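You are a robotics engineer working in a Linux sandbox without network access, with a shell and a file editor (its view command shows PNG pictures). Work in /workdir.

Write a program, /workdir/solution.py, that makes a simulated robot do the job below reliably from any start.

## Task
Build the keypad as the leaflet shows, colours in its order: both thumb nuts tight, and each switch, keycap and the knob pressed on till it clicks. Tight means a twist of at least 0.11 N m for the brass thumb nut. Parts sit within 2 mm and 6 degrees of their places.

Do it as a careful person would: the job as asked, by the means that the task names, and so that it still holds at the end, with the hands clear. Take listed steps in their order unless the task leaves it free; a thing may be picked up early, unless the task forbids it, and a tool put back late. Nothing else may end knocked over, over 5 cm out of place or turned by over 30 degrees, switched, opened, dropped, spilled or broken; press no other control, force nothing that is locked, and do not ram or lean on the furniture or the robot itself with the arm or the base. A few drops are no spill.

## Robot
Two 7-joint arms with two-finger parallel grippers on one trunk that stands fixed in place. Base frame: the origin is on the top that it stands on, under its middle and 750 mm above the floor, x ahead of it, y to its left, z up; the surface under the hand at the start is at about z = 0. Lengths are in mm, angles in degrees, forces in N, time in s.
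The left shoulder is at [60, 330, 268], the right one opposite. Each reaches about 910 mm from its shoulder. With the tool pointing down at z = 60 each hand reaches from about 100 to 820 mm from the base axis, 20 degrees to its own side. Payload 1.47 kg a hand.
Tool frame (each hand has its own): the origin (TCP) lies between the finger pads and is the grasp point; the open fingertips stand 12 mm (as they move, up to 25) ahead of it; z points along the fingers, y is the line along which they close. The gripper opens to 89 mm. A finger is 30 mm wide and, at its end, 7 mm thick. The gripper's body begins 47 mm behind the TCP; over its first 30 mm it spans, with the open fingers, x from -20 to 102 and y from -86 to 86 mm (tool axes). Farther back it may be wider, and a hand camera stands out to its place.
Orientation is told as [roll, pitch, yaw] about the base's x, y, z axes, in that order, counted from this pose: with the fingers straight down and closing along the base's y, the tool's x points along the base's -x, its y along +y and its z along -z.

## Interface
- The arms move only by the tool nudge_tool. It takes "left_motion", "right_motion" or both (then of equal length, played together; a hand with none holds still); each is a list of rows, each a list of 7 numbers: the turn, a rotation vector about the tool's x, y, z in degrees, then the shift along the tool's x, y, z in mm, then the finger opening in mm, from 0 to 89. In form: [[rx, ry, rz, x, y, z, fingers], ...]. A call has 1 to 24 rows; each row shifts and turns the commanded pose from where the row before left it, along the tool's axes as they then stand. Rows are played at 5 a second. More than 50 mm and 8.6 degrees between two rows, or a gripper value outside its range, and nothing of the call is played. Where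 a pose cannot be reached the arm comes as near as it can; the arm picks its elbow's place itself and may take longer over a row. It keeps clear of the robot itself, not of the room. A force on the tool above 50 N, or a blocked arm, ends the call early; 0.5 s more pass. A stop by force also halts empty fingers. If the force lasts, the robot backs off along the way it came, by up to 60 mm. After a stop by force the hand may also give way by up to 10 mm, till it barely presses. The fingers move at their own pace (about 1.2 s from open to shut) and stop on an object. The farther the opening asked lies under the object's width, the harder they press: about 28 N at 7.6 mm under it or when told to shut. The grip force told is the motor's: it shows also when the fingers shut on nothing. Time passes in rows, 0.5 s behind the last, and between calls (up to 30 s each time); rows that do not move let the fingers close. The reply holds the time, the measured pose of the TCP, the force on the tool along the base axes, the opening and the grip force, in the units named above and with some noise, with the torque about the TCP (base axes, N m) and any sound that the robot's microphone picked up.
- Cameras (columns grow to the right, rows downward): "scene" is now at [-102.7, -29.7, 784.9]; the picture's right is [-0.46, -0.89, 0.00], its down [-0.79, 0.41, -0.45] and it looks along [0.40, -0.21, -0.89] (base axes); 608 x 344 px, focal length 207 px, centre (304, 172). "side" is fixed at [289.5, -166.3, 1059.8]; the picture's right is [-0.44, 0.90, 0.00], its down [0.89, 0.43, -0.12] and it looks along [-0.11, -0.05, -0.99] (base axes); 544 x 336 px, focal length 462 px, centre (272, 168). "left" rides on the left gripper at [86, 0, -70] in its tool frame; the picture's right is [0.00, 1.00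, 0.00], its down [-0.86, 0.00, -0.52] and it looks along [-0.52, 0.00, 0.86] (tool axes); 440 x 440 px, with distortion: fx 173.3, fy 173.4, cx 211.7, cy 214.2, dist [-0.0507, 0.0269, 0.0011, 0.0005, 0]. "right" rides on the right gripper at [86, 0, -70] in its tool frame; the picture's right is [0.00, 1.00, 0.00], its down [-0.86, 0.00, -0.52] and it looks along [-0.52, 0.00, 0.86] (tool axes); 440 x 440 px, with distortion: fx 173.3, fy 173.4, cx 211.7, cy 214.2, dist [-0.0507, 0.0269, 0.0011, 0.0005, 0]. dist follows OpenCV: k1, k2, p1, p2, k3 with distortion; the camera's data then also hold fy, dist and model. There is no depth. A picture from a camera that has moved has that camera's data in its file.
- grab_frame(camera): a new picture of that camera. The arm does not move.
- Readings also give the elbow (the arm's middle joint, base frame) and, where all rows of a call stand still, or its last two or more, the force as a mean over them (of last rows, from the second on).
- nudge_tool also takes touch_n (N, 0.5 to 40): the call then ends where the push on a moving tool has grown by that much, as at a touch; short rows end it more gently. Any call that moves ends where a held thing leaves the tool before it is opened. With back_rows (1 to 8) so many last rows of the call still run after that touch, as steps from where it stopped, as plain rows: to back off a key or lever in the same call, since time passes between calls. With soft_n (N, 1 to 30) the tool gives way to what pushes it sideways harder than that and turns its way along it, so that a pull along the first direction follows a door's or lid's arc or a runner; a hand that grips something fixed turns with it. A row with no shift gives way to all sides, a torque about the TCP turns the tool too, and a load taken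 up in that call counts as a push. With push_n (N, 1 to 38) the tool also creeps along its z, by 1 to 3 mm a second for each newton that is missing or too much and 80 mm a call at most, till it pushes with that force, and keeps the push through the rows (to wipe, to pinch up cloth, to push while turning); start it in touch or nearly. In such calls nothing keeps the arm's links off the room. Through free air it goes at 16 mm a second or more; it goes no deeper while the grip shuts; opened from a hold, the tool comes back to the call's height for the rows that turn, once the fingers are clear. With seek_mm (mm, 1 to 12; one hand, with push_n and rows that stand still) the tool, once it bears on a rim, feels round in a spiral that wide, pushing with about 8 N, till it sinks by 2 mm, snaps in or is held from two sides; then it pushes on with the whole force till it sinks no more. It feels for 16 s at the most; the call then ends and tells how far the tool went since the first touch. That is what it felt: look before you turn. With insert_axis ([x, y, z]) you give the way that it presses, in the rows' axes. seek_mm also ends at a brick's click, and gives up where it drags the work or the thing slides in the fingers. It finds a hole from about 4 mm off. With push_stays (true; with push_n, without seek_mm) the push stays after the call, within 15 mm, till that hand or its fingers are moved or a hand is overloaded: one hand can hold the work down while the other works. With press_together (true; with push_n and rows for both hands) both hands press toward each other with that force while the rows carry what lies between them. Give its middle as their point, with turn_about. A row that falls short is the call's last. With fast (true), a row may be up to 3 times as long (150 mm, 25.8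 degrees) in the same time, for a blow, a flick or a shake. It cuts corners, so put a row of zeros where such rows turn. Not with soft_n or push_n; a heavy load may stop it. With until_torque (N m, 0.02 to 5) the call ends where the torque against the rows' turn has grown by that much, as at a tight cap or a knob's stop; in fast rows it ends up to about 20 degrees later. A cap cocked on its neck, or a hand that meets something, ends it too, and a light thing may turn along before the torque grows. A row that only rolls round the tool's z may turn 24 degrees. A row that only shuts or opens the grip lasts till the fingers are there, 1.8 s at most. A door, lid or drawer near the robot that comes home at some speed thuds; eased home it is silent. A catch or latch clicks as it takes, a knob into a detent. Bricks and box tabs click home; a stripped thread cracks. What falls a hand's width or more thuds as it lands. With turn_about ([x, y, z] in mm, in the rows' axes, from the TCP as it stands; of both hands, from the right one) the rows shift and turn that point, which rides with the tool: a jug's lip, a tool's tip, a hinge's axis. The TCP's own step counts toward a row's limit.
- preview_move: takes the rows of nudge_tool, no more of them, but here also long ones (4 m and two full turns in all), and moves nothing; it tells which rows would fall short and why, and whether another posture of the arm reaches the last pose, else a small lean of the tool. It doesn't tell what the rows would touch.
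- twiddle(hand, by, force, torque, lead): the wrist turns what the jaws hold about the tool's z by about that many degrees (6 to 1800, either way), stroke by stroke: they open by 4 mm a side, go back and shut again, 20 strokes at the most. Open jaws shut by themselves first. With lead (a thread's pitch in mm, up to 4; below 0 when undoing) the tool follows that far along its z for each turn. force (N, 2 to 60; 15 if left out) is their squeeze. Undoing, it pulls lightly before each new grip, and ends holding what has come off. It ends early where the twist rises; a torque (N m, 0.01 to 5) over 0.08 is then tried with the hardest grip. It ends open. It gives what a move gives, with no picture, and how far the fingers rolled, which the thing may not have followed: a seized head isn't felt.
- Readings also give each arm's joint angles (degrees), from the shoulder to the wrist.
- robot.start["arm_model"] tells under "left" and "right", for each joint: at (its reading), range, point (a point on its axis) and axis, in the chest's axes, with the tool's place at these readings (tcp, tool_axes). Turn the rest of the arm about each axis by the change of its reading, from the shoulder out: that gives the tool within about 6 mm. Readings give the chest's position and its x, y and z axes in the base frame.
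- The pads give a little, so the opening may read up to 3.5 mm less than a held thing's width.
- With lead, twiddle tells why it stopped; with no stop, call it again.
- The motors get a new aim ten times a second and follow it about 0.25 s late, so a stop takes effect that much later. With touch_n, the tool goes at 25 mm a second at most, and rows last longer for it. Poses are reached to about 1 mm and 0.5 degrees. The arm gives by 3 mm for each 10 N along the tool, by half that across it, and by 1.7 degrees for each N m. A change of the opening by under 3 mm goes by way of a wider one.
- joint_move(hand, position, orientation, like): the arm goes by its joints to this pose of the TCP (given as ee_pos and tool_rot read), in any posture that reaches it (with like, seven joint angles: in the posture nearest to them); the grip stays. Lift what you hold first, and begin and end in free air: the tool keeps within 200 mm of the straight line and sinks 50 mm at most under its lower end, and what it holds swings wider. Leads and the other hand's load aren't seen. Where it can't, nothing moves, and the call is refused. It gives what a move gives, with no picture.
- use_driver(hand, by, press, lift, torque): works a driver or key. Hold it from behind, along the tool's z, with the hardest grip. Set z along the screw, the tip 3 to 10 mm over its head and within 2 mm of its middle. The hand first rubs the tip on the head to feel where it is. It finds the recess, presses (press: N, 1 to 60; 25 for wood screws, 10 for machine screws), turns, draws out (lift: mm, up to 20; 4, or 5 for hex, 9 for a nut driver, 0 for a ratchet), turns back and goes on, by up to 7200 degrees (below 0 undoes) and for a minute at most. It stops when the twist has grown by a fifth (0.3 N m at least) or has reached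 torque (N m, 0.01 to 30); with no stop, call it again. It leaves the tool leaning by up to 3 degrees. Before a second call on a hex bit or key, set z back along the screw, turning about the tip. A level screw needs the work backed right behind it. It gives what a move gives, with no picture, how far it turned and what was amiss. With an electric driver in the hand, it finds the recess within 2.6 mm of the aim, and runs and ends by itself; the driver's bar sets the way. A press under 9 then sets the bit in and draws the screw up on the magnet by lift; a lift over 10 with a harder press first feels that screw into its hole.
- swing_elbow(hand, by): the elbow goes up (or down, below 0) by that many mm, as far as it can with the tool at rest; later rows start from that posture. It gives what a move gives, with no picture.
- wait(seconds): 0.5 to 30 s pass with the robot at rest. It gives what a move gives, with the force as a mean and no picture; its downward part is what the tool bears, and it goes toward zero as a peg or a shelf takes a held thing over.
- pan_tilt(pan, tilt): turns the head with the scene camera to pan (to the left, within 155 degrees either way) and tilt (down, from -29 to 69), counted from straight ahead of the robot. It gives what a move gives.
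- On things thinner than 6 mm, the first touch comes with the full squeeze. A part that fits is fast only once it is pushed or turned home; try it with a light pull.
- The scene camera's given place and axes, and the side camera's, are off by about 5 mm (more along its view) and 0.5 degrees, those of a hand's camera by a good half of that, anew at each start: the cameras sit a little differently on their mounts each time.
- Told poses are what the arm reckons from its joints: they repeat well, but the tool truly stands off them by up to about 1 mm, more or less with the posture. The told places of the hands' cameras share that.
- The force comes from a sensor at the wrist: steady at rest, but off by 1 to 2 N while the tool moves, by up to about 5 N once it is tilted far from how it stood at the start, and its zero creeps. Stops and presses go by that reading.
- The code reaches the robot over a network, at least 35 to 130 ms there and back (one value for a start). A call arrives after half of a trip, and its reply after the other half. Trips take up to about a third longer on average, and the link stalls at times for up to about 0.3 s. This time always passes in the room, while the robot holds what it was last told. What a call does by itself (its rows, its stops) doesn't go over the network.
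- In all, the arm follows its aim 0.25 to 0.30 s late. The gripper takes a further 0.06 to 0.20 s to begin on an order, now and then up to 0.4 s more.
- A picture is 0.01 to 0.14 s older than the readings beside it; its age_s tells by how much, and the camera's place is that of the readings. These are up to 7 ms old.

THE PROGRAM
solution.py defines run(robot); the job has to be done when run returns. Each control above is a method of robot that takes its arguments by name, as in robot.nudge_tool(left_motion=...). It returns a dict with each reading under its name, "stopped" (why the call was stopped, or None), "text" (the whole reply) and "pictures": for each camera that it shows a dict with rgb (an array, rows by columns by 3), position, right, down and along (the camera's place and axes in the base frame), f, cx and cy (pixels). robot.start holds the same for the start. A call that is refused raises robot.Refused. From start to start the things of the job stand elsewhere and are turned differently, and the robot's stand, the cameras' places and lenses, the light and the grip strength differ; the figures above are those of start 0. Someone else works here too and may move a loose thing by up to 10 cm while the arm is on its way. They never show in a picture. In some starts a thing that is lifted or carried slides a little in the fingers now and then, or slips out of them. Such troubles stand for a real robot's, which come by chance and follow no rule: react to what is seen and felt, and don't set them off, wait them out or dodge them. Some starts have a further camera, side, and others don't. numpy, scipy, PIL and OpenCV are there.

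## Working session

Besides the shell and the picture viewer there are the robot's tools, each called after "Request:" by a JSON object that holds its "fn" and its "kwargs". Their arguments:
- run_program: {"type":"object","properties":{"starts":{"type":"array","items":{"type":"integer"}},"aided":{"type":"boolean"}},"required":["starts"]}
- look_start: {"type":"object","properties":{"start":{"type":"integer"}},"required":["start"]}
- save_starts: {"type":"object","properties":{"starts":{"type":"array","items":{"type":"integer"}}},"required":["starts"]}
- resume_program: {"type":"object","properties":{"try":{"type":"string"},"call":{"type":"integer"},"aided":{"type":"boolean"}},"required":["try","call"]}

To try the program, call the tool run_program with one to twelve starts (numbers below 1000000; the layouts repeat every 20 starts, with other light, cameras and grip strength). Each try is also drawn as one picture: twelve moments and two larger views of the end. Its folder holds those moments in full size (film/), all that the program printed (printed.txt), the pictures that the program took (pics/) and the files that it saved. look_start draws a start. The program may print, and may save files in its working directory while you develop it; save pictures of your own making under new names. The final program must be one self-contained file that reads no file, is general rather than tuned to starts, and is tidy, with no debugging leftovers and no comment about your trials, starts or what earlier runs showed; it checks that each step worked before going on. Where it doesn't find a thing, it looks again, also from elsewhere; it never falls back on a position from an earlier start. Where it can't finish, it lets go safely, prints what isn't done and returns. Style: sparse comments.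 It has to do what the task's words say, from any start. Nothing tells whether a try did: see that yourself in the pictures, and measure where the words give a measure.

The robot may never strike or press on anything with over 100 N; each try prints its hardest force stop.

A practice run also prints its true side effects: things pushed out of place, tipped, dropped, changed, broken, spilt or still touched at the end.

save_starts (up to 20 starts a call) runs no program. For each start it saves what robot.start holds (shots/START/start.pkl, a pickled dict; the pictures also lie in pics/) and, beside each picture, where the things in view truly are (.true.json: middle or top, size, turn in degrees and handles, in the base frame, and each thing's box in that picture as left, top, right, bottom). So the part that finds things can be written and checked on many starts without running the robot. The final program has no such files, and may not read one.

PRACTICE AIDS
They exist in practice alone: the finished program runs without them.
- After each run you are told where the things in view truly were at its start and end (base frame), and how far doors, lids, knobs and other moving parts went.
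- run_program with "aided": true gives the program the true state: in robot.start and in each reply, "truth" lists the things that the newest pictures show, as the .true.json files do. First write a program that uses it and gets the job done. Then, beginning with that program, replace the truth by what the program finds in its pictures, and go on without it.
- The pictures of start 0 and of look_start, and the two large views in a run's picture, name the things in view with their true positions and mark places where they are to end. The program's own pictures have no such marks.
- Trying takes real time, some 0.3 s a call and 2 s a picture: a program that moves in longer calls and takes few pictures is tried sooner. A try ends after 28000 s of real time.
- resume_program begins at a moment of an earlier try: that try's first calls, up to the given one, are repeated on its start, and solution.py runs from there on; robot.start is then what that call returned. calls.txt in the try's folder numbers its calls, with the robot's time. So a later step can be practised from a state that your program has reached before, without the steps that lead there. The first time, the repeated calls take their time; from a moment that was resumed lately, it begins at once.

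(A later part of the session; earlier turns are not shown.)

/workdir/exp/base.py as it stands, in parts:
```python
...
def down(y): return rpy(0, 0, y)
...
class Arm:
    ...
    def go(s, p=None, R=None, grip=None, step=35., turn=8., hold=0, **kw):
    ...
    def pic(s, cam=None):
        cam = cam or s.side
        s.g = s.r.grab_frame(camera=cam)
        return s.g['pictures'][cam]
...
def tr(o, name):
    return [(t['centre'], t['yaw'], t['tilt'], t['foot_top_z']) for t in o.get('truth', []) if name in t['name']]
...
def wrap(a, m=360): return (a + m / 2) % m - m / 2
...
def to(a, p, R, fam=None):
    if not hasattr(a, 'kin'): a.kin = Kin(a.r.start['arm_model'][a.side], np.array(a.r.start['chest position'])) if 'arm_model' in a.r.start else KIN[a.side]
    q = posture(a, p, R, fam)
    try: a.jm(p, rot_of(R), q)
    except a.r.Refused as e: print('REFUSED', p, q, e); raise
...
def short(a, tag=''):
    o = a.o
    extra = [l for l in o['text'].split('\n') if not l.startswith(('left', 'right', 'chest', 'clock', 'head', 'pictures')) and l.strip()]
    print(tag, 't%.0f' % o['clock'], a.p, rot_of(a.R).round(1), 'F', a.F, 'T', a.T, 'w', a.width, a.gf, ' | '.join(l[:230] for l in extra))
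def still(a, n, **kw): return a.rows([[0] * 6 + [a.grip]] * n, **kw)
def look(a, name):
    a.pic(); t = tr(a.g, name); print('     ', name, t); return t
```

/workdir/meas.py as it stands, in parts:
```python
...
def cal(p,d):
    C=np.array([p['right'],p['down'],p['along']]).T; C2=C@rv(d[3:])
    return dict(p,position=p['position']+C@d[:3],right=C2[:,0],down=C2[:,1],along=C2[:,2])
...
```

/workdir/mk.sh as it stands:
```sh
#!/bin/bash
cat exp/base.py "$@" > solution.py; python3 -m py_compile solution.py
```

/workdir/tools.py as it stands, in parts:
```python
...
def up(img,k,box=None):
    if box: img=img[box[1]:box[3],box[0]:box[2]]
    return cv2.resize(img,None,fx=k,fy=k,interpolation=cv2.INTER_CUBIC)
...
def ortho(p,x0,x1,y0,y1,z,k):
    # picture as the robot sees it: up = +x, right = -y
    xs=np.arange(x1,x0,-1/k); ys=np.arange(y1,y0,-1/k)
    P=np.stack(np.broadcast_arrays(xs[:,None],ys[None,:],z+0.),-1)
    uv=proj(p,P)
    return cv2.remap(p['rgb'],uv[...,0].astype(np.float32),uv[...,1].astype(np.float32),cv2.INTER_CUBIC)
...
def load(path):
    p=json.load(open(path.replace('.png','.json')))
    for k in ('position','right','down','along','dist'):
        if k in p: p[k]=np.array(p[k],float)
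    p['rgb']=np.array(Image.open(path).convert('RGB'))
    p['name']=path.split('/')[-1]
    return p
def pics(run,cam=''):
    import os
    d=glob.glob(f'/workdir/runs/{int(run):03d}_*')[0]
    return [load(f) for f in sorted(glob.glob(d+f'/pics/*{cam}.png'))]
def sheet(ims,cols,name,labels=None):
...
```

Request:
{"fn": "resume_program", "kwargs": {"try": "012_start0", "call": 52, "aided": true}}

```text
start 0: the program ran to its end; ended at 383 s after 101 calls; force stops 0; side effects: none; picture: runs/013_start0/film.png
truly, at the start (base frame, mm): circuit board middle [199.0, -160.0, 26.0], turned -90.0 degrees; switch plate middle [199.0, -410.0, 19.0], turned -90.0 degrees; brass thumb nut middle [175.0, 0.0, 12.0], turned -63.0 degrees; brass thumb nut middle [201.0, -565.0, 12.0], turned -90.0 degrees; green key switch middle [309.0, -490.0, 14.0], turned -86.0 degrees; green keycap middle [276.0, -83.0, 12.0], turned 24.0 degrees; red key switch middle [242.0, -92.0, 14.0], turned 170.0 degrees; red keycap middle [248.0, -432.0, 12.0], turned 23.0 degrees; yellow key switch middle [259.0, -490.0, 14.0], turned -81.0 degrees; yellow keycap middle [262.0, 36.0, 12.0], turned 127.0 degrees; blue key switch middle [310.0, -120.0, 14.0], turned 56.0 degrees; blue keycap middle [319.0, -421.0, 12.0], turned 42.0 degrees; white key switch middle [306.0, 12.0, 14.0], turned -25.0 degrees; white keycap middle [309.0, -540.0, 12.0], turned -96.0 degrees; purple key switch middle [259.0, -540.0, 14.0], turned -100.0 degrees; purple keycap middle [217.0, -28.0, 12.0], turned -18.0 degrees
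truly, at the end (base frame, mm): circuit board middle [294.0, -285.0, 34.0], turned -91.0 degrees; switch plate middle [294.0, -285.0, 28.0], turned -90.0 degrees; brass thumb nut middle [295.0, -192.0, 36.0], turned -87.0 degrees; brass thumb nut middle [293.0, -378.0, 36.0], turned -112.0 degrees; green key switch middle [284.0, -433.0, 14.0], turned -76.0 degrees; green keycap middle [277.0, -83.0, 12.0], turned 24.0 degrees; red key switch middle [294.0, -238.0, 34.0], turned 180.0 degrees; red keycap middle [249.0, -432.0, 12.0], turned 23.0 degrees; yellow key switch middle [260.0, -490.0, 14.0], turned -81.0 degrees; yellow keycap middle [263.0, 36.0, 12.0], turned 127.0 degrees; blue key switch middle [311.0, -120.0, 14.0], turned 56.0 degrees; blue keycap middle [320.0, -421.0, 12.0], turned 42.0 degrees; white key switch middle [307.0, 12.0, 14.0], turned -25.0 degrees; white keycap middle [310.0, -540.0, 12.0], turned -96.0 degrees; purple key switch middle [260.0, -540.0, 14.0], turned -100.0 degrees; purple keycap middle [218.0, -28.0, 12.0], turned -18.0 degrees
294.0, -192.0, 36.0], -87.0, 0, [31.0, 42.0]), ([292.0, -378.0, 37.0], -165.0, 0, [31.0, 42.0])]
shut t316 [ 293.1 -378.3   58.2] [  0.1   0.  -32.2] F [-1.6 -2.3  1.1] T [-0.05 -0.02  0.03] w 15.5 27.6 
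turn t 320.2 p [ 293.2 -377.4   57.5] rot [0.1, 0.0, 37.7] F [-1.   0.2  0.5] T [ 0.06 -0.08 -0.04] w 15.5 28.0 q [-21 -27  13 174  12  33 123] stopped in row 13 (right hand): the torque grew by the amount asked; the commanded pose is now the measured one
tw t 332.3 p [ 293.4 -377.6   57.3] rot [0.0, -0.1, 20.7] F [-0.4 -0.5  0.6] T [ 0.07 -0.07  0.01] w 24.8 0.0 q [-24 -28  17 174  15  33 138] fingers rolled: 1.0 | strokes: 2 | stopped: the twist at the wrist rose to the torque asked for
      nut [([294.0, -192.0, 36.0], -87.0, 0, [31.0, 42.0]), ([293.0, -378.0, 36.0], -112.0, 0, [31.0, 42.0])]
      plate [([293.0, -285.0, 28.0], -90.0, 0, [26.0, 31.0])]
w 0.0 [-5.16  0.    0.  ]
      green key s [([283.0, -433.0, 14.0], -76.0, 0, [6.0, 21.0])]
push t348 [ 293.6 -224.4   57.2] [ 0.3  0.1 89.9] F [-0.5  0.   0.4] T [ 0.01 -0.09  0.02] w 0.0 22.7 
      green key s [([283.0, -433.0, 14.0], -76.0, 0, [6.0, 21.0])]
push6 t350 [ 293.8 -224.6   55.1] [ 0.2  0.  89.9] F [-2.3  0.8  6. ] T [ 0.06 -0.02  0.02] w 0.0 22.4 
push12 t352 [ 293.9 -224.5   55. ] [ 0.3  0.  89.9] F [-5.1 -2.4 12.8] T [0.04 0.04 0.03] w 0.0 22.6 
push18 t354 [ 294.  -224.4   55. ] [ 0.2  0.  89.9] F [-5.3 -5.8 18. ] T [0.01 0.03 0.05] w 0.0 22.0 
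push25 t356 [ 294.1 -224.4   55. ] [ 0.2  0.  89.9] F [-8.4 -4.6 26.1] T [0.   0.11 0.03] w 0.0 21.7 
      green key s [([283.0, -433.0, 14.0], -76.0, 0, [6.0, 21.0])]
      green key s [([283.0, -433.0, 14.0], -76.0, 0, [6.0, 21.0])]
w 13.3 [-5.05  0.    0.  ]
      red key s [([293.0, -238.0, 41.0], 180.0, 0, [33.0, 49.0])]
push t373 [ 293.8 -243.2   58.3] [ 0.   0.1 89.7] F [-1.2 -0.3  3.8] T [-0.01  0.    0.01] w 13.3 27.4 heard: snap
      red key s [([294.0, -238.0, 34.0], 180.0, 0, [26.0, 41.0])]
push6 t375 [ 293.9 -243.2   58.3] [ 0.   0.1 89.7] F [-2.3 -0.8  6.7] T [-0.02  0.04  0.02] w 13.3 28.1 
push12 t377 [ 293.9 -243.3   58.2] [ 0.  -0.1 89.8] F [-3.2  1.5  8.9] T [0.05 0.06 0.02] w 13.3 27.6 
push18 t379 [ 294.1 -243.3   58.2] [ 0.  -0.1 89.8] F [-7.1 -0.1 17.8] T [0.01 0.12 0.04] w 13.3 27.6 
push25 t380 [ 294.3 -243.2   58.2] [-0.1 -0.1 89.7] F [-8.4 -3.7 26.1] T [-0.05  0.17  0.05] w 13.3 27.8 
      red key s [([294.0, -238.0, 33.0], 180.0, 0, [26.0, 41.0])]
      red key s [([294.0, -238.0, 34.0], 180.0, 0, [26.0, 41.0])]
```

```bash
cd /workdir; head -30 runs/013_start0/printed.txt | cut -c1-170 | sed 's/(\[294.0, -192.0, 36.0\], -8..0, 0, \[31.0, 42.0\]), //'; cat runs/013_start0/calls.txt | cut -c1-110 | sed -n '92,112p' | tr '\n' ';'; python3 -c "
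from tools import *
P=pics(13,'right')[-12:]; sheet([p['rgb'][:330,60:360] for p in P],6,'a',[p['name'] for p in P])"
```

```text
w 15.8 [0.3 0.  0. ]
push t238 [ 293.2 -378.3   64.1] [ 0.2 -0.1 89.8] F [-1.7  0.1  3.9] T [ 0.01 -0.03  0.  ] w 15.8 28.3 
      nut [([293.0, -378.0, 41.0], -90.0, 0, [36.0, 47.0])]
turn t 239.6 p [ 293.4 -378.6   63.9] rot [-0.1, -0.1, 0.0] F [-0.1 -0.2  0.7] T [ 0.05 -0.04  0.03] w 15.8 27.7 q [-28 -30  21 174  18  36 156] 
open t241 [ 293.4 -378.6   63.9] [-0.1 -0.1 -0. ] F [-0.3 -0.3  0.4] T [ 0.05 -0.06  0.01] w 25.9 0.0 
back t 245.1 p [ 292.8 -377.7   63.3] rot [0.2, 0.0, -35.8] F [-0.5  0.1  0.5] T [-0.02 -0.09  0.01] w 25.9 0.2 q [  25  -37  -48  172  -42   42 -128] 
      nut [([293.0, -378.0, 41.0], -180.0, 0, [35.0, 46.0])]
shut t247 [ 293.2 -378.6   63.1] [  0.1   0.  -36. ] F [-1.9 -2.6  0.5] T [ 0.01 -0.07  0.  ] w 15.8 27.5 
turn t 250.8 p [ 293.4 -378.3   62.6] rot [0.2, 0.0, 28.4] F [ 1.  -0.8  0.2] T [ 0.  -0.1  0. ] w 15.5 27.7 q [-23 -29  16 174  13  35 131] 
open t252 [ 293.5 -378.2   63.5] [ 0.1  0.  28.4] F [-0.6 -0.1  0.2] T [ 0.01 -0.11  0.01] w 25.6 0.1 
back t 256.2 p [ 293.  -377.9   62.6] rot [0.0, -0.2, -32.6] F [-0.2 -0.3  0.5] T [ 0.04 -0.05  0.  ] w 25.6 0.1 q [  25  -37  -48  172  -42   42 -130] 
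      nut [([293.0, -378.0, 40.0], -113.0, 0, [35.0, 46.0])]
shut t258 [ 293.  -377.9   62.2] [ -0.1  -0.2 -32.7] F [-0.9 -0.8  0.3] T [-0.02 -0.12  0.  ] w 15.5 27.6 
turn t 262.4 p [ 293.1 -378.2   61.5] rot [-0.2, 0.1, 28.6] F [-1.1 -3.7  0.6] T [-0.09 -0.08  0.03] w 15.5 27.6 q [-22 -29  15 174  12  34 132] 
open t263 [ 293.6 -377.6   62.5] [-0.2  0.1 29. ] F [-0.2  0.   0.3] T [ 0.   -0.06  0.  ] w 25.6 0.0 
back t 267.5 p [ 293.6 -377.9   61.3] rot [0.2, -0.1, -31.2] F [-0.7  0.2  0.4] T [-0.03 -0.13  0.01] w 25.6 0.0 q [  26  -36  -49  172  -42   42 -132] 
      nut [([293.0, -378.0, 40.0], -50.0, 0, [34.0, 45.0])]
shut t269 [ 293.4 -378.1   61.1] [  0.1   0.  -31.4] F [-1.  -0.7  0.5] T [-0.04 -0.08 -0.01] w 15.5 27.6 
turn t 274.0 p [ 292.6 -378.2   60.6] rot [-0.1, -0.2, 28.5] F [ 0.1 -0.1 -2.1] T [-0.05 -0.07  0.  ] w 15.5 27.5 q [-22 -29  14 175  12  34 132] 
open t276 [ 293.  -378.3   61.9] [-0.1 -0.2 28.5] F [-0.7  0.2  0.2] T [-0.02 -0.12  0.01] w 25.6 0.0 
back t 279.9 p [ 293.5 -378.4   60.4] rot [0.3, 0.0, -31.3] F [-0.4  0.5  0.3] T [-0.07 -0.09  0.01] w 25.6 0.2 q [  25  -36  -49  172  -42   41 -132] 
      nut [([293.0, -378.0, 39.0], 12.0, 0, [33.0, 44.0])]
shut t282 [ 293.4 -378.4   60.6] [ -0.3   0.  -32. ] F [-1.2 -1.5  0.7] T [-0.05 -0.03  0.  ] w 15.5 27.6 
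turn t 286.3 p [ 292.8 -377.9   60. ] rot [0.1, -0.2, 29.0] F [-0.3 -0.2 -2. ] T [-0.06 -0.09  0.02] w 15.5 28.4 q [-22 -28  14 174  12  34 131] 
open t288 [ 293.1 -377.8   60.5] [ 0.1 -0.1 29. ] F [-0.3  0.   0.6] T [ 0.   -0.06  0.  ] w 25.6 0.1 
back t 292.4 p [ 293.2 -378.    59.9] rot [0.1, -0.1, -31.9] F [-0.1 -0.2  0.7] T [ 0.01 -0.03  0.01] w 25.6 0.1 q [  25  -36  -48  172  -42   41 -132] 
      nut [([292.0, -378.0, 38.0], 73.0, 0, [33.0, 44.0])]
shut t294 [ 293.2 -378.5   60.1] [  0.   -0.1 -32.1] F [-1.2 -2.3  0.9] T [-0.06 -0.01  0.01] w 15.5 27.9 
turn t 298.6 p [ 293.2 -377.5   59.4] rot [0.1, 0.0, 28.4] F [ 0.3 -0.3  0.7] T [-0.05 -0.07 -0.01] w 15.5 28.0 q [-22 -28  15 174  13  33 132] 
open t301 [ 293.2 -377.4   60.2] [ 0.1  0.  28.4] F [-0.4 -0.1  0.5] T [ 0.   -0.08  0.  ] w 25.6 0.0 
92 292.4 s nudge_tool;93 292.5 s grab_frame;94 294.1 s nudge_tool;95 298.6 s nudge_tool;96 300.6 s nudge_tool;97 301.5 s nudge_tool;98 304.7 s nudge_tool;99 304.8 s grab_frame;100 306.4 s nudge_tool;101 309.6 s nudge_tool;102 310.7 s nudge_tool;103 311.5 s nudge_tool;104 314.7 s nudge_tool;105 314.8 s grab_frame;106 316.4 s nudge_tool;107 320.2 s nudge_tool;108 332.3 s twiddle;109 332.3 s grab_frame;110 333.4 s nudge_tool;111 333.4 s grab_frame;112 336.0 s joint_move;
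```

View /workdir/tmp/a.png

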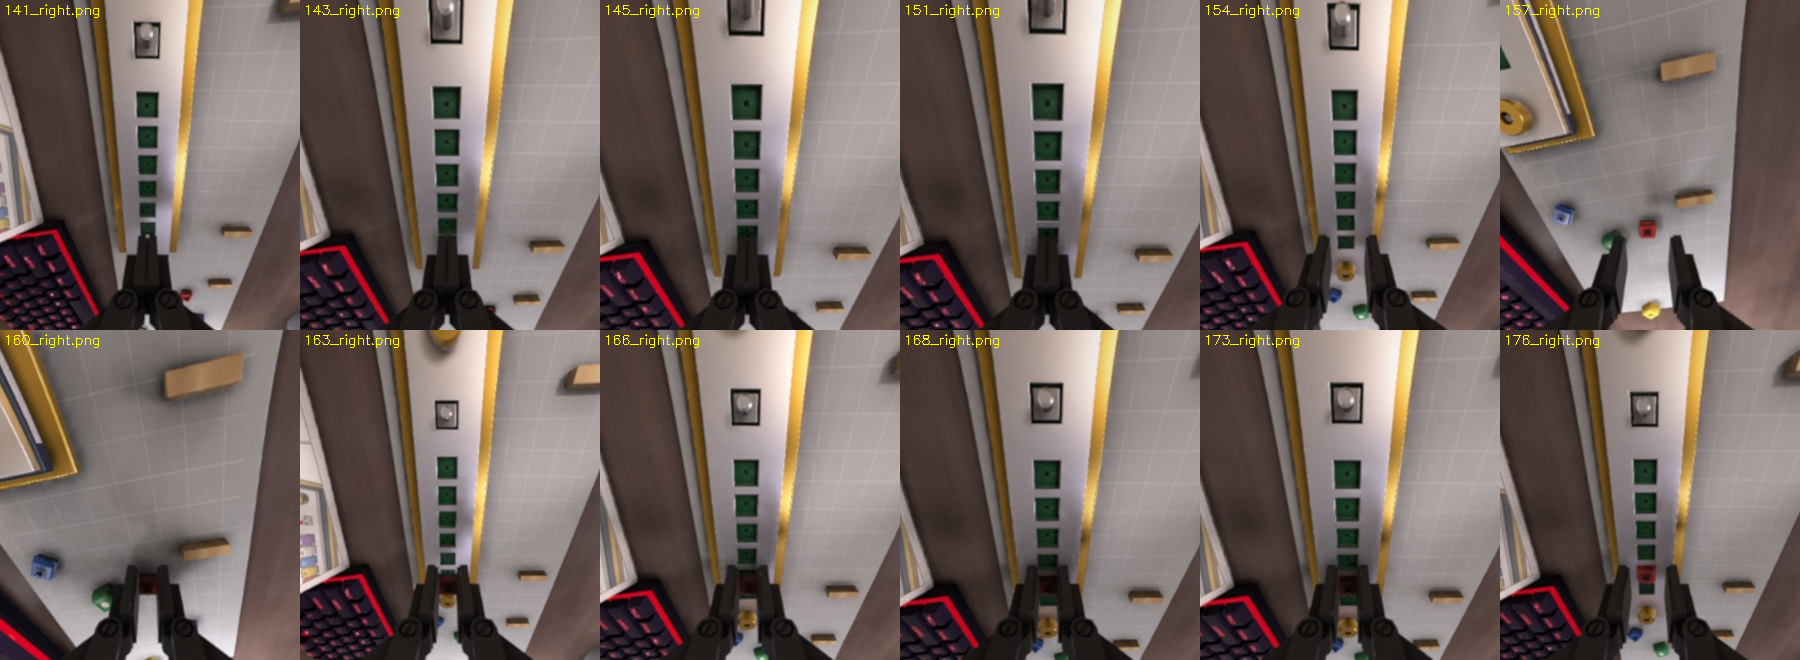

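```bash
cd /workdir
cat > exp/e10.py <<'E'
def run(robot):
    a = Arm(robot, 'right'); a.grip = 30
    C = np.array([293.8, -285.0])
    pos = {'green key s': (309, -490), 'red key s': (242, -92), 'yellow key s': (259, -490), 'blue key s': (310, -120), 'white key s': (306, 12), 'purple key s': (259, -540),
           'green keyc': (276, -83), 'red keyc': (248, -432), 'yellow keyc': (262, 36), 'blue keyc': (319, -421), 'white keyc': (309, -540), 'purple keyc': (217, -28)}
    def pick(name, xy, zt, back, w=28):
        yaw = 90
        if name:
            to(a, [max(xy[0], 295), xy[1] + 60, 100], down(90), 0); a.pic(); t = tr(a.g, name)[0]; xy = t[0][:2]; yaw = wrap(t[1] - 90, 90) + 90
        R = down(yaw); P = np.r_[xy, 0] + back * R[:, 0]
        to(a, P + [0, 0, 70], R); a.go(grip=w); a.pic()
        a.go(P + [0, 0, zt + 25], step=15)
        a.go(grip=0, hold=1); off = R.T @ (np.r_[xy, 0] - a.p); off[1:] = 0; a.pic()
        a.go(P + [0, 0, 90], step=25); print(name, 'w', a.width, off[0].round(1))
        return off
    def put(name, u, off, d, z):
        P = np.r_[C + [0, -u] + d[:2], 0] - down(90) @ off
        to(a, P + [0, 0, 95], down(90 + d[2]), 0); a.pic()
        a.go(P + [0, 0, z], step=8); a.pic(); print('   d', d)
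        for f, n in ((4, 12), (10, 6), (0, 0)):
            if f: still(a, n, push_n=f)
            else: still(a, 3, push_n=12, seek_mm=3)
            short(a, '  push%d' % f)
            if 'heard' in a.o['text']: break
        a.pic(); a.go(grip=a.width + 8); a.go(P + [0, 0, 90], step=15); look(a, name or 'zz')
    for k, (name, d) in enumerate(zip(list(pos)[:6], ((.8, 0, 0), (0, .8, 4), (1.4, 0, 0), (0, -1.4, 0), (-2.2, 1, 0), (0, 0, 8)))):
        put(name, -65.8 + 19.02 * k, pick(name, pos[name], 13.5, 5), d, 66)
    for k, (name, d) in enumerate(zip(list(pos)[6:], ((0, 0, 0), (0, -.8, 0), (1.4, 0, 0), (0, -1.4, 0), (-2.2, -1, 0), (0, 0, 5)))):
        put(name, -65.8 + 19.02 * k, pick(name, pos[name], 10, 6, 30), d, 73)
    put('', 58.9, pick('', (284, -592), 14, 0, 36), (0, 0, 0), 80)
    to(a, [293, -285, 110], down(180), 0); a.pic()
E
./mk.sh exp/e10.py
```

```text
(no output)
```

Request:
{"fn": "resume_program", "kwargs": {"try": "013_start0", "call": 111, "aided": true}}

```text
start 0: the program crashed; ended at 524 s after 148 calls; force stops 0; side effects: pad cap red is still touched; picture: runs/014_start0/film.png
truly, at the start (base frame, mm): circuit board middle [199.0, -160.0, 26.0], turned -90.0 degrees; switch plate middle [199.0, -410.0, 19.0], turned -90.0 degrees; brass thumb nut middle [175.0, 0.0, 12.0], turned -63.0 degrees; brass thumb nut middle [201.0, -565.0, 12.0], turned -90.0 degrees; green key switch middle [309.0, -490.0, 14.0], turned -86.0 degrees; green keycap middle [276.0, -83.0, 12.0], turned 24.0 degrees; red key switch middle [242.0, -92.0, 14.0], turned 170.0 degrees; red keycap middle [248.0, -432.0, 12.0], turned 23.0 degrees; yellow key switch middle [259.0, -490.0, 14.0], turned -81.0 degrees; yellow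 keycap middle [262.0, 36.0, 12.0], turned 127.0 degrees; blue key switch middle [310.0, -120.0, 14.0], turned 56.0 degrees; blue keycap middle [319.0, -421.0, 12.0], turned 42.0 degrees; white key switch middle [306.0, 12.0, 14.0], turned -25.0 degrees; white keycap middle [309.0, -540.0, 12.0], turned -96.0 degrees; purple key switch middle [259.0, -540.0, 14.0], turned -100.0 degrees; purple keycap middle [217.0, -28.0, 12.0], turned -18.0 degrees
truly, at the end (base frame, mm): circuit board middle [293.0, -285.0, 34.0], turned -91.0 degrees; switch plate middle [293.0, -285.0, 28.0], turned -90.0 degrees; brass thumb nut middle [294.0, -192.0, 36.0], turned -87.0 degrees; brass thumb nut middle [292.0, -378.0, 36.0], turned -112.0 degrees; green key switch middle [284.0, -432.0, 14.0], turned -70.0 degrees; green keycap middle [300.0, -219.0, 37.0], turned 0.0 degrees; red key switch middle [293.0, -238.0, 34.0], turned 180.0 degrees; red keycap middle [249.0, -431.0, 67.0], turned 23.0 degrees; yellow key switch middle [293.0, -257.0, 34.0], turned -90.0 degrees; yellow keycap middle [263.0, 37.0, 12.0], turned 127.0 degrees; blue key switch middle [293.0, -276.0, 34.0], turned 90.0 degrees; blue keycap middle [320.0, -420.0, 12.0], turned 42.0 degrees; white key switch middle [293.0, -295.0, 34.0], turned 0.0 degrees; white keycap middle [310.0, -539.0, 12.0], turned -96.0 degrees; purple key switch middle [293.0, -314.0, 33.0], turned -89.0 degrees; purple keycap middle [218.0, -27.0, 12.0], turned -18.0 degrees
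 63.2] [-0.2  0.  97.8] F [-0.5  0.1  3.9] T [ 0.   -0.06  0.01] w 13.7 27.9 
  push10 t478 [ 296.1 -319.1   62.8] [-0.4 -0.1 97.8] F [-1.7  1.2 10.9] T [ 0.04 -0.02  0.02] w 13.7 28.0 
  push0 t483 [ 292.9 -318.2   58.4] [-0.4  0.3 96.8] F [0.9 0.2 0.1] T [-0.01 -0.06 -0.07] w 13.3 27.7 the right tool went since the first touch: [-3.2, 0.8, -4.2] | heard: snap | stopped in row 3 (right hand): it sank and bears again, or is held from two sides; the commanded pose is now the measured one
      purple key s [([293.0, -314.0, 33.0], -89.0, 0, [26.0, 41.0])]
green keyc w 17.6 -6.3
   d (0, 0, 0)
  push4 t502 [ 293.7 -225.4   66.2] [ 0.   0.  90.1] F [-0.3  0.1  1.3] T [-0.01 -0.07  0.01] w 17.6 27.6 
  push10 t504 [ 294.4 -225.1   59.7] [ 0.2  0.  90.1] F [-3.1 -1.2 10.2] T [-0.07  0.09  0.03] w 17.6 27.6 
  push0 t511 [ 298.4 -226.1   61.8] [-0.5  0.1 89.8] F [-0.6 -0.3  2.4] T [-0.05  0.03  0.01] w 17.6 27.9 the right tool went since the first touch: [4.1, -0.9, 1.8] | stopped in row 3 (right hand): it sank and bears again, or is held from two sides; the commanded pose is now the measured one
      green keyc [([300.0, -219.0, 37.0], 0.0, 0, [31.0, 43.0])]
red keyc w 17.6 -6.3
REFUSED [ 293.8  -245.35   95.  ] [ 19.94 -33.     0.   170.57   0.    42.44 109.95] it found no way there; nothing moved
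Traceback (most recent call last):
  File "solution.py", line 146, in run
    put(name, -65.8 + 19.02 * k, pick(name, pos[name], 10, 6, 30), d, 73)
    ~~~^^^^^^^^^^^^^^^^^^^^^^^^^^^^^^^^^^^^^^^^^^^^^^^^^^^^^^^^^^^^^^^^^^
  File "solution.py", line 135, in put
    to(a, P + [0, 0, 95], down(90 + d[2]), 0); a.pic()
    ~~^^^^^^^^^^^^^^^^^^^^^^^^^^^^^^^^^^^^^^^
  File "solution.py", line 100, in to
    try: a.jm(p, rot_of(R), q)
         ~~~~^^^^^^^^^^^^^^^^^
  File "solution.py", line 47, in jm
    s.take(s.r.joint_move(hand=s.side, position=[float(x) for x in p], orientation=[float(x) for x in rot], **kw))
           ~~~~~~~~~~~~~~^^^^^^^^^^^^^^^^^^^^^^^^^^^^^^^^^^^^^^^^^^^^^^^^^^^^^^^^^^^^^^^^^^^^^^^^^^^^^^^^^^^^^^^^
Refused: it found no way there; nothing moved
```

```bash
cd /workdir; head -34 runs/014_start0/printed.txt | cut -c1-200 | sed 's/T \[[^]]*\]//; s/the right tool went since the first touch//'; python3 -c "
from tools import *
P=pics(14,'right'); print(len(P)); Q=[P[i] for i in (0,1,2,3,-11,-10,-9,-8,-7,-6,-3,-1)]; sheet([p['rgb'][:330,60:360] for p in Q],6,'a',[p['name'] for p in Q])"; tail -12 runs/014_start0/calls.txt | tr '\n' ';'
```

```text
green key s w 0.0 -4.9
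   d (0.8, 0, 0)
  push4 t350 [ 295.  -224.1   55.1] [-0.1  0.  89.8] F [ 0.3 -1.1  5.4]  w 0.0 21.7 
  push10 t351 [ 295.  -224.1   55. ] [-0.   0.1 89.8] F [-1.4 -3.7  9.1]  w 0.0 22.3 
  push0 t368 [ 292.7 -223.4   54.9] [ 0.   0.  90.5] F [-3.4 -2.6  9.1]  w 0.0 21.9 : [-2.4, 0.7, 0.0]
      green key s [([283.0, -433.0, 14.0], -76.0, 0, [6.0, 21.0])]
red key s w 13.3 -4.9
   d (0, 0.8, 4)
  push4 t386 [ 294.1 -242.1   59.2] [ 0.  -0.2 94.1] F [-1.  -0.3  3.6]  w 13.3 27.5 
  push10 t388 [ 293.8 -242.    58.5] [ 0.1 -0.1 94.1] F [-2.6 -0.6  7.5]  w 13.3 27.6 heard: snap
      red key s [([294.0, -237.0, 34.0], -176.0, 0, [26.0, 41.0])]
yellow key s w 13.7 -5.2
   d (1.4, 0, 0)
  push4 t406 [ 294.9 -262.3   62.4] [ 0.1 -0.1 90. ] F [-0.8  0.4  3.8]  w 13.7 28.4 
  push10 t408 [ 296.9 -261.9   62.3] [-0.2 -0.2 90.1] F [-1.1  0.1 10.2]  w 13.7 28.0 
  push0 t413 [ 293.2 -261.2   57.8] [-0.3 -0.1 90. ] F [1.1 0.4 1.4]  w 13.7 28.1 : [-3.8, 0.7, -4.3] | heard: snap | stopped in row 3 (ri
      yellow key s [([293.0, -256.0, 34.0], -90.0, 0, [26.0, 41.0])]
blue key s w 13.7 -5.5
   d (0, -1.4, 0)
  push4 t430 [ 294.3 -282.9   62.9] [-0.1 -0.1 89.9] F [-0.4  0.1  3.9]  w 13.7 28.2 
  push10 t432 [ 294.6 -283.    62.7] [-0.2 -0.2 89.9] F [-2.1 -0.1 11.2]  w 13.7 27.8 
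  push0 t436 [ 293.1 -280.8   58.4] [-0.1 -0.1 89.9] F [0.2 0.6 2.1]  w 13.7 27.6 : [-1.4, 2.2, -4.3] | heard: snap | stopped in row 3 (ri
      blue key s [([293.0, -276.0, 34.0], 90.0, 0, [26.0, 41.0])]
white key s w 13.7 -5.6
   d (-2.2, 1, 0)
  push4 t456 [ 292.3 -299.8   59.9] [-0.4  0.  90.2] F [2.8 0.8 1.5]  w 13.7 28.4 
  push10 t458 [ 292.7 -299.3   58. ] [-0.2  0.  90.2] F [-0.5  1.1  8.8]  w 13.7 28.0 heard: snap
      white key s [([293.0, -295.0, 34.0], 0.0, 0, [26.0, 41.0])]
purple key s w 13.7 -5.0
   d (0, 0, 8)
  push4 t476 [ 294.4 -319.2   63.2] [-0.2  0.  97.8] F [-0.5  0.1  3.9]  w 13.7 27.9 
  push10 t478 [ 296.1 -319.1   62.8] [-0.4 -0.1 97.8] F [-1.7  1.2 10.9]  w 13.7 28.0 
  push0 t483 [ 292.9 -318.2   58.4] [-0.4  0.3 96.8] F [0.9 0.2 0.1]  w 13.3 27.7 : [-3.2, 0.8, -4.2] | heard: snap | stopped in row 3 (ri
      purple key s [([293.0, -314.0, 33.0], -89.0, 0, [26.0, 41.0])]
53
247 511.9 s nudge_tool;248 512.9 s nudge_tool;249 513.0 s grab_frame;250 514.6 s joint_move;251 514.7 s grab_frame;252 518.3 s joint_move;253 519.3 s nudge_tool;254 519.4 s grab_frame;255 520.6 s nudge_tool;256 522.3 s nudge_tool;257 522.3 s grab_frame;258 523.6 s nudge_tool;
```

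View /workdir/tmp/a.png

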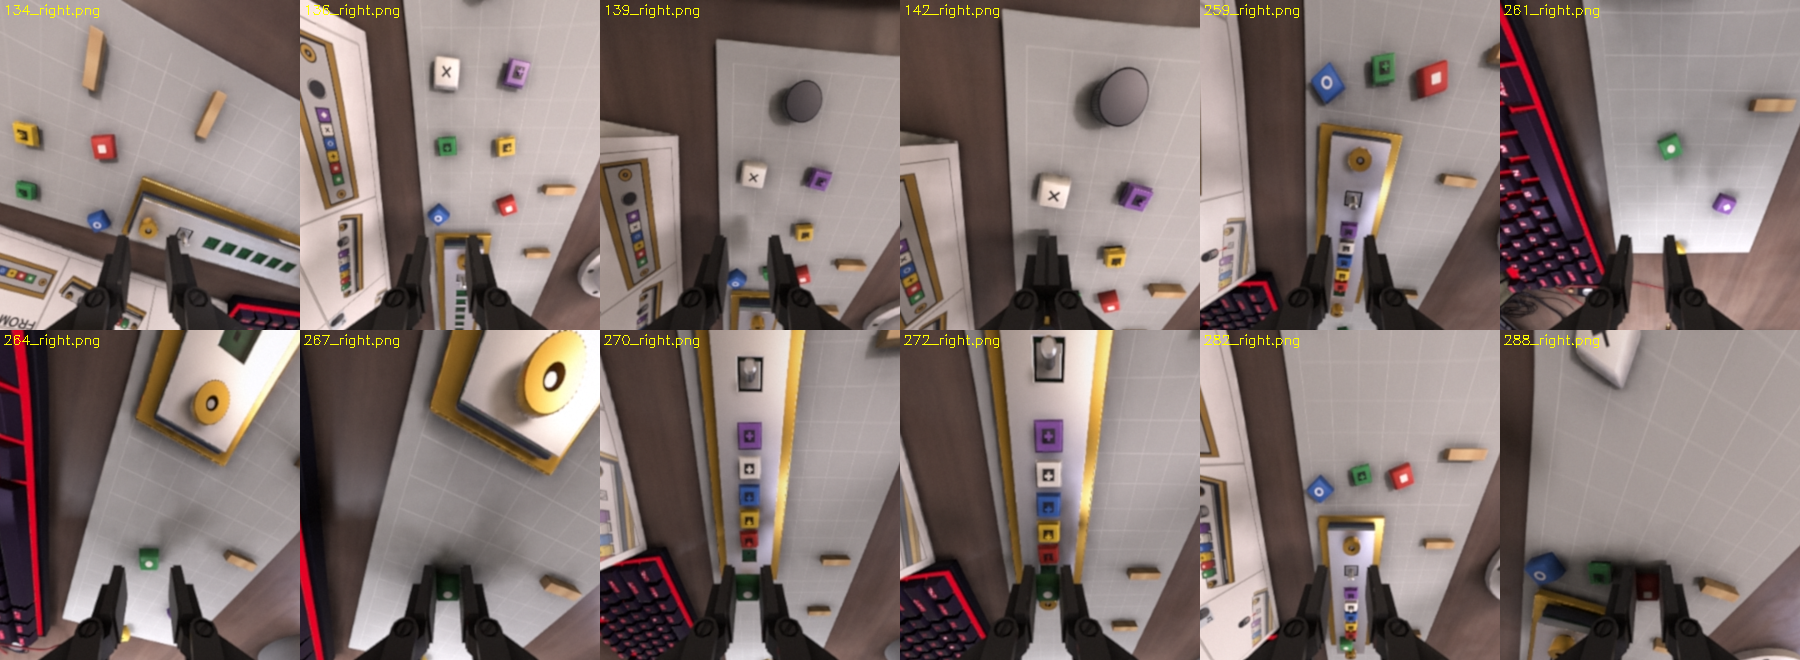

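```bash
cd /workdir
python3 - <<'E'
s=open('exp/e10.py').read()
s=s.replace("C = np.array([293.8, -285.0])","C = np.array([293.3, -285.0])")
s=s.replace("        to(a, P + [0, 0, 70], R); a.go(grip=w); a.pic()\n","""        to(a, P + [0, 0, 70], R); a.go(grip=w); a.pic()
        if name and np.linalg.norm(np.subtract(tr(a.g, name)[0][0][:2], xy)) > 3: return pick(name, tr(a.g, name)[0][0][:2], zt, back, w)
""")
s=s.replace("down(90 + d[2]), 0); a.pic()","down(90 + d[2]), int(a.q[5] < 0)); a.pic()")
s=s.replace("((4, 12), (10, 6), (0, 0))","((5, 12), (10, 6), (18, 6), (0, 0))").replace("push_n=12, seek_mm=3","push_n=20, seek_mm=3")
s=s.replace("((.8, 0, 0), (0, .8, 4), (1.4, 0, 0), (0, -1.4, 0), (-2.2, 1, 0), (0, 0, 8))","[(0, 0, 0)] * 6")
s=s.replace("""            if 'heard' in a.o['text']: break
""","""            if 'heard' in a.o['text']: break
        if 'keyc' in name: still(a, 6, push_n=20); short(a, '  more')
""")
open('exp/e10.py','w').write(s)
E
./mk.sh exp/e10.py
```

```text
(no output)
```

Request:
{"fn": "resume_program", "kwargs": {"try": "013_start0", "call": 111, "aided": true}}

```text
start 0: the program ran to its end; ended at 616 s after 254 calls; force stops 0; side effects: none; picture: runs/015_start0/film.png
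truly, at the start (base frame, mm): circuit board middle [199.0, -160.0, 26.0], turned -90.0 degrees; switch plate middle [199.0, -410.0, 19.0], turned -90.0 degrees; brass thumb nut middle [175.0, 0.0, 12.0], turned -63.0 degrees; brass thumb nut middle [201.0, -565.0, 12.0], turned -90.0 degrees; green key switch middle [309.0, -490.0, 14.0], turned -86.0 degrees; green keycap middle [276.0, -83.0, 12.0], turned 24.0 degrees; red key switch middle [242.0, -92.0, 14.0], turned 170.0 degrees; red keycap middle [248.0, -432.0, 12.0], turned 23.0 degrees; yellow key switch middle [259.0, -490.0, 14.0], turned -81.0 degrees; yellow keycap middle [262.0, 36.0, 12.0], turned 127.0 degrees; blue key switch middle [310.0, -120.0, 14.0], turned 56.0 degrees; blue keycap middle [319.0, -421.0, 12.0], turned 42.0 degrees; white key switch middle [306.0, 12.0, 14.0], turned -25.0 degrees; white keycap middle [309.0, -540.0, 12.0], turned -96.0 degrees; purple key switch middle [259.0, -540.0, 14.0], turned -100.0 degrees; purple keycap middle [217.0, -28.0, 12.0], turned -18.0 degrees
truly, at the end (base frame, mm): circuit board middle [294.0, -285.0, 34.0], turned -91.0 degrees; switch plate middle [294.0, -285.0, 28.0], turned -90.0 degrees; brass thumb nut middle [295.0, -192.0, 36.0], turned -87.0 degrees; brass thumb nut middle [293.0, -378.0, 36.0], turned -112.0 degrees; green key switch middle [294.0, -219.0, 33.0], turned -90.0 degrees; green keycap middle [294.0, -219.0, 43.0], turned 0.0 degrees; red key switch middle [294.0, -238.0, 34.0], turned 180.0 degrees; red keycap middle [294.0, -238.0, 43.0], turned 0.0 degrees; yellow key switch middle [294.0, -257.0, 33.0], turned -90.0 degrees; yellow keycap middle [294.0, -257.0, 43.0], turned 90.0 degrees; blue key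 switch middle [294.0, -277.0, 33.0], turned 90.0 degrees; blue keycap middle [294.0, -277.0, 43.0], turned 0.0 degrees; white key switch middle [294.0, -295.0, 33.0], turned 0.0 degrees; white keycap middle [294.0, -295.0, 43.0], turned -90.0 degrees; purple key switch middle [294.0, -314.0, 34.0], turned -90.0 degrees; purple keycap middle [294.0, -314.0, 43.0], turned 5.0 degrees
1 17.2] T [0.06 0.07 0.03] w 17.6 28.0 
      red keyc [([293.0, -238.0, 43.0], 0.0, 0, [37.0, 49.0])]
yellow keyc w 17.6 -6.3
   d (1.4, 0, 0)
  push5 t514 [ 294.3 -263.6   67.4] [ 0.2 -0.  90.3] F [-4.9  1.1  7.4] T [0.01 0.06 0.04] w 17.6 28.3 
  push10 t516 [ 294.4 -263.3   67.3] [ 0.1  0.  90.3] F [-4.8 -0.4  9.9] T [0.02 0.06 0.04] w 17.6 27.9 
  push18 t518 [ 294.5 -263.    65.7] [ 0.2  0.  90.4] F [-7.8 -1.5 16.4] T [0.04 0.11 0.06] w 17.6 28.6 heard: snap, pop
  more t520 [ 294.7 -263.1   65.7] [ 0.2 -0.2 90.4] F [-8.6  0.  18.7] T [0.13 0.13 0.07] w 17.6 28.0 
      yellow keyc [([294.0, -257.0, 43.0], 91.0, 0, [37.0, 49.0])]
blue keyc w 17.6 -5.7
   d (0, -1.4, 0)
  push5 t538 [ 293.5 -282.7   67.2] [-0.2  0.  90. ] F [0.1 3.5 4. ] T [ 0.06 -0.02  0.02] w 17.6 28.4 
  push10 t540 [ 294.1 -282.8   65.6] [-0.2 -0.2 89.9] F [-2.   2.9  9.4] T [0.14 0.01 0.01] w 17.6 27.5 heard: snap, pop
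  more t542 [ 294.5 -282.6   65.5] [-0.2 -0.1 89.9] F [-4.6 -0.3 17.8] T [0.1  0.1  0.03] w 17.6 27.8 
      blue keyc [([294.0, -276.0, 43.0], 0.0, 0, [37.0, 49.0])]
white keyc w 17.6 -5.6
   d (-2.2, -1, 0)
  push5 t560 [ 291.3 -301.8   68.8] [-0.5 -0.1 89.8] F [2.  0.8 3.1] T [ 0.01 -0.18  0.  ] w 17.6 28.0 heard: pop
  more t561 [ 293.3 -301.3   66. ] [-0.5 -0.2 89.9] F [-3.  -1.3 19.5] T [0.07 0.02 0.03] w 17.6 27.7 heard: snap
      white keyc [([293.0, -296.0, 43.0], -90.0, 0, [37.0, 49.0])]
purple keyc w 17.6 -6.4
   d (0, 0, 5)
  push5 t582 [ 293.4 -320.5   67.3] [-0.3  0.2 94.8] F [ 0.4 -1.5  4.3] T [-0.04 -0.06  0.01] w 17.6 27.9 
  push10 t584 [ 293.7 -320.9   66. ] [-0.2  0.2 94.8] F [-1.4 -2.8  9.5] T [-0.01  0.    0.02] w 17.6 27.8 heard: snap
  more t586 [ 294.  -320.9   65.9] [-0.1  0.1 94.9] F [-7.1 -3.2 21.6] T [0.02 0.18 0.05] w 17.6 27.9 
      purple keyc [([293.0, -314.0, 43.0], 5.0, 0, [37.0, 49.0])]
 w 20.9 -0.1
   d (0, 0, 0)
  push5 t602 [ 293.8 -343.7   77.4] [-0.1  0.  90. ] F [-1.   0.1  4.3] T [-0.01 -0.02  0.01] w 20.9 28.0 
  push10 t604 [ 294.2 -343.5   77. ] [-0.2 -0.1 90. ] F [-2.   1.8 10.8] T [0.02 0.   0.01] w 20.9 28.0 
  push18 t605 [ 294.1 -343.6   70.1] [ 0.  -0.1 90.1] F [-3.   3.1  9.9] T [0.03 0.1  0.01] w 20.9 27.8 
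  push0 t612 [ 293.2 -345.    67.3] [-0.5 -1.5 90.1] F [-0.7 -0.3  3. ] T [ 0.07 -0.04  0.01] w 20.5 28.3 the right tool went since the first touch: [-0.4, -0.6, -1.7] | stopped in row 3 (right hand): it sank and bears again, or is held from two sides; the commanded pose is now the measured one
      zz []
```

```bash
cd /workdir; head -40 runs/015_start0/printed.txt | grep -v '   d (' | cut -c1-200 | sed 's/T \[[^]]*\]//; s/the right tool went since the first touch//'; python3 -c "
from tools import *
P=pics(15,'right'); print(len(P)); Q=[P[i] for i in (-7,-6,-5,-4,-3,-2)]; sheet([p['rgb'][:330,60:360] for p in Q]+[up(P[-1]['rgb'],3,(80+100*i,140,180+100*i,250)) for i in range(3)],6,'a',[p['name'] for p in Q]+['']*3)"; tail -22 runs/015_start0/calls.txt | tr '\n' ';'
```

```text
green key s w 13.3 -4.9
  push5 t353 [ 293.6 -223.6   58.4] [-0.1 -0.2 89.9] F [-2.1  1.9  6.2]  w 13.3 27.7 heard: snap
      green key s [([294.0, -219.0, 34.0], -90.0, 0, [26.0, 41.0])]
red key s w 13.3 -5.4
  push5 t371 [ 293.2 -243.6   58.5] [ 0.1 -0.1 89.8] F [-1.6 -0.3  4. ]  w 13.3 28.3 heard: snap
      red key s [([293.0, -238.0, 34.0], 180.0, 0, [26.0, 41.0])]
yellow key s w 13.3 -4.5
  push5 t389 [ 293.1 -261.9   58.1] [-0.1  0.  89.9] F [-1.5  0.   4.4]  w 13.3 26.8 heard: snap
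      yellow key s [([293.0, -257.0, 34.0], -90.0, 0, [26.0, 41.0])]
blue key s w 13.7 -5.3
  push5 t408 [ 292.8 -281.4   58.2] [-0.1  0.  89.8] F [-1.7  0.   4.5]  w 13.3 26.9 heard: snap
      blue key s [([293.0, -276.0, 34.0], 90.0, 0, [26.0, 41.0])]
white key s w 13.3 -5.2
  push5 t428 [ 292.9 -300.4   58.7] [ 0.2 -0.1 89.8] F [-2.6 -0.3  7.5]  w 13.3 28.2 heard: snap
      white key s [([293.0, -295.0, 34.0], 0.0, 0, [26.0, 41.0])]
purple key s w 13.3 -4.3
  push5 t446 [ 292.9 -318.5   58.3] [ 0.3  0.1 89.9] F [-1.3 -0.4  2.8]  w 13.3 27.7 heard: snap
      purple key s [([293.0, -314.0, 34.0], -90.0, 0, [26.0, 41.0])]
green keyc w 17.6 -6.4
  push5 t464 [ 293.3 -225.1   67.1] [ 0.   0.1 90.2] F [-0.1 -0.8  4.1]  w 17.6 27.7 
  push10 t466 [ 293.5 -225.5   66.1] [ 0.1  0.1 90.2] F [-2.7 -0.8  7.1]  w 17.6 28.2 heard: snap
  more t468 [ 294.3 -224.9   65.6] [ 0.1 -0.1 90.2] F [-6.3 -2.2 19.4]  w 17.6 27.8 heard: pop
      green keyc [([294.0, -219.0, 43.0], 0.0, 0, [37.0, 49.0])]
red keyc w 17.6 -6.0
  push5 t490 [ 293.5 -244.6   67.4] [ 0.  -0.1 90.2] F [-0.7  0.2  4.6]  w 17.6 27.5 
  push10 t492 [ 293.3 -244.4   66.5] [ 0.  -0.3 90.3] F [-1.6  1.8  9.5]  w 17.6 27.6 heard: snap
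  more t494 [ 293.4 -244.4   66.4] [ 0.2 -0.3 90.3] F [-3.5  1.1 17.2]  w 17.6 28.0 
      red keyc [([293.0, -238.0, 43.0], 0.0, 0, [37.0, 49.0])]
yellow keyc w 17.6 -6.3
  push5 t514 [ 294.3 -263.6   67.4] [ 0.2 -0.  90.3] F [-4.9  1.1  7.4]  w 17.6 28.3 
  push10 t516 [ 294.4 -263.3   67.3] [ 0.1  0.  90.3] F [-4.8 -0.4  9.9]  w 17.6 27.9 
94
344 588.5 s grab_frame;345 590.4 s joint_move;346 591.5 s nudge_tool;347 591.5 s grab_frame;348 592.8 s nudge_tool;349 594.4 s nudge_tool;350 594.5 s grab_frame;351 595.7 s nudge_tool;352 597.5 s joint_move;353 597.6 s grab_frame;354 598.6 s nudge_tool;355 598.7 s grab_frame;356 601.7 s nudge_tool;357 603.5 s nudge_tool;358 605.4 s nudge_tool;359 611.5 s nudge_tool;360 611.5 s grab_frame;361 612.8 s nudge_tool;362 613.8 s nudge_tool;363 613.9 s grab_frame;364 616.2 s joint_move;365 616.3 s grab_frame;
```

View /workdir/tmp/a.png

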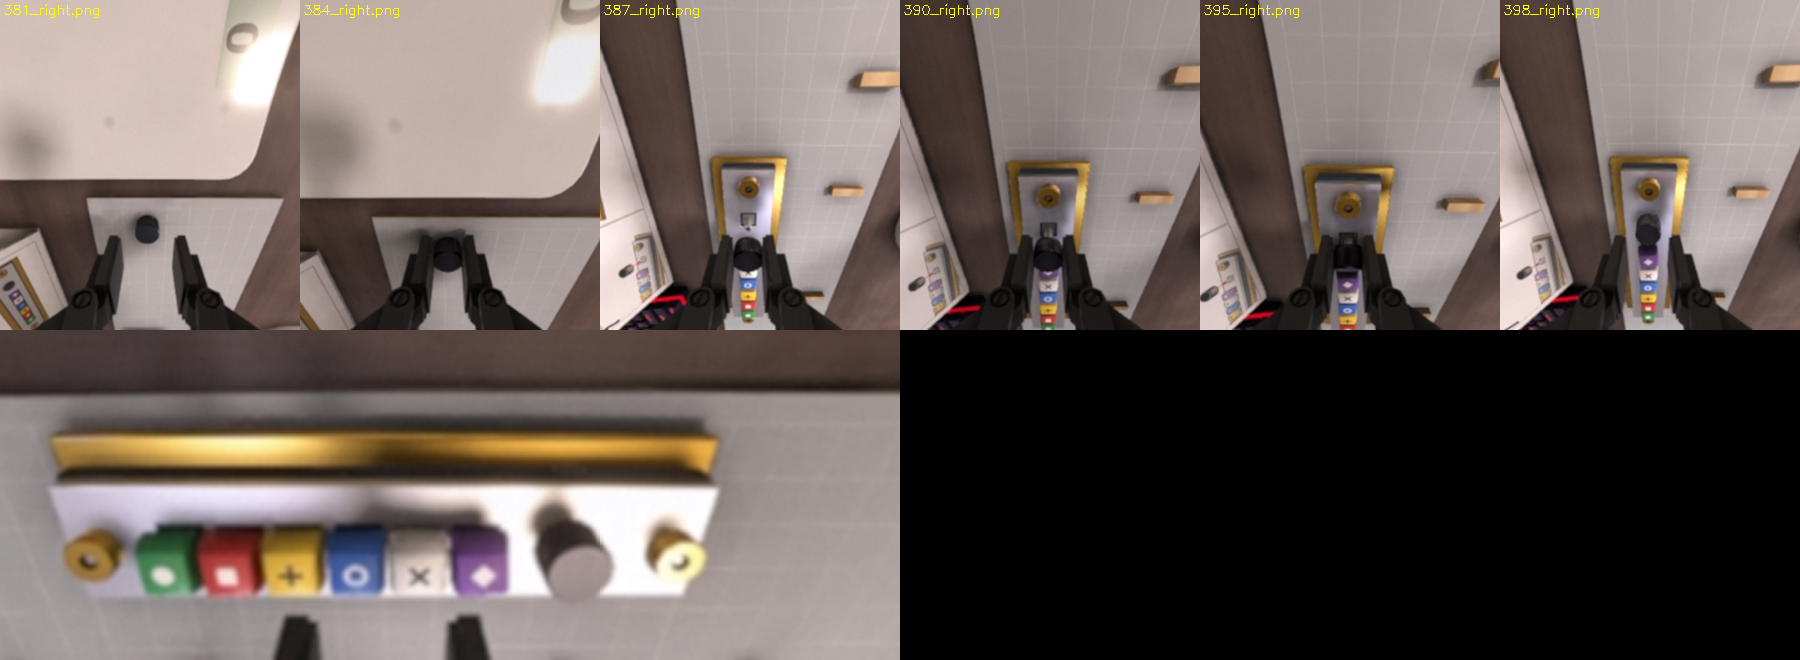

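```bash
cd /workdir
cat > tmp/v.py <<'E'
import sys; sys.path.insert(0,'/workdir')
from meas import *
c=pickle.load(open('tmp/cal8.pkl','rb'))[0]
def fix(p):
    return cal(dict(p,position=p['position']+[2.3,1.3,-.85]),c[:6])
P={p['name'][:3]:fix(p) for p in pics(14,'right')}
Q={p['name'][:3]:fix(p) for p in pics(15,'right')}
ims=[]
for p,z in ((P['139'],24),(P['142'],24),(Q['381'],24),(Q['381'],6),(Q['384'],24),(Q['384'],6)):
    im=ortho(p,264,304,-612,-572,z,7.5).copy(); cv2.circle(im,(150,150),int(10.5*7.5),(255,0,0),1); ims.append(im)
sheet(ims,6,'a')
E
python3 tmp/v.py
```

```text
(no output)
```

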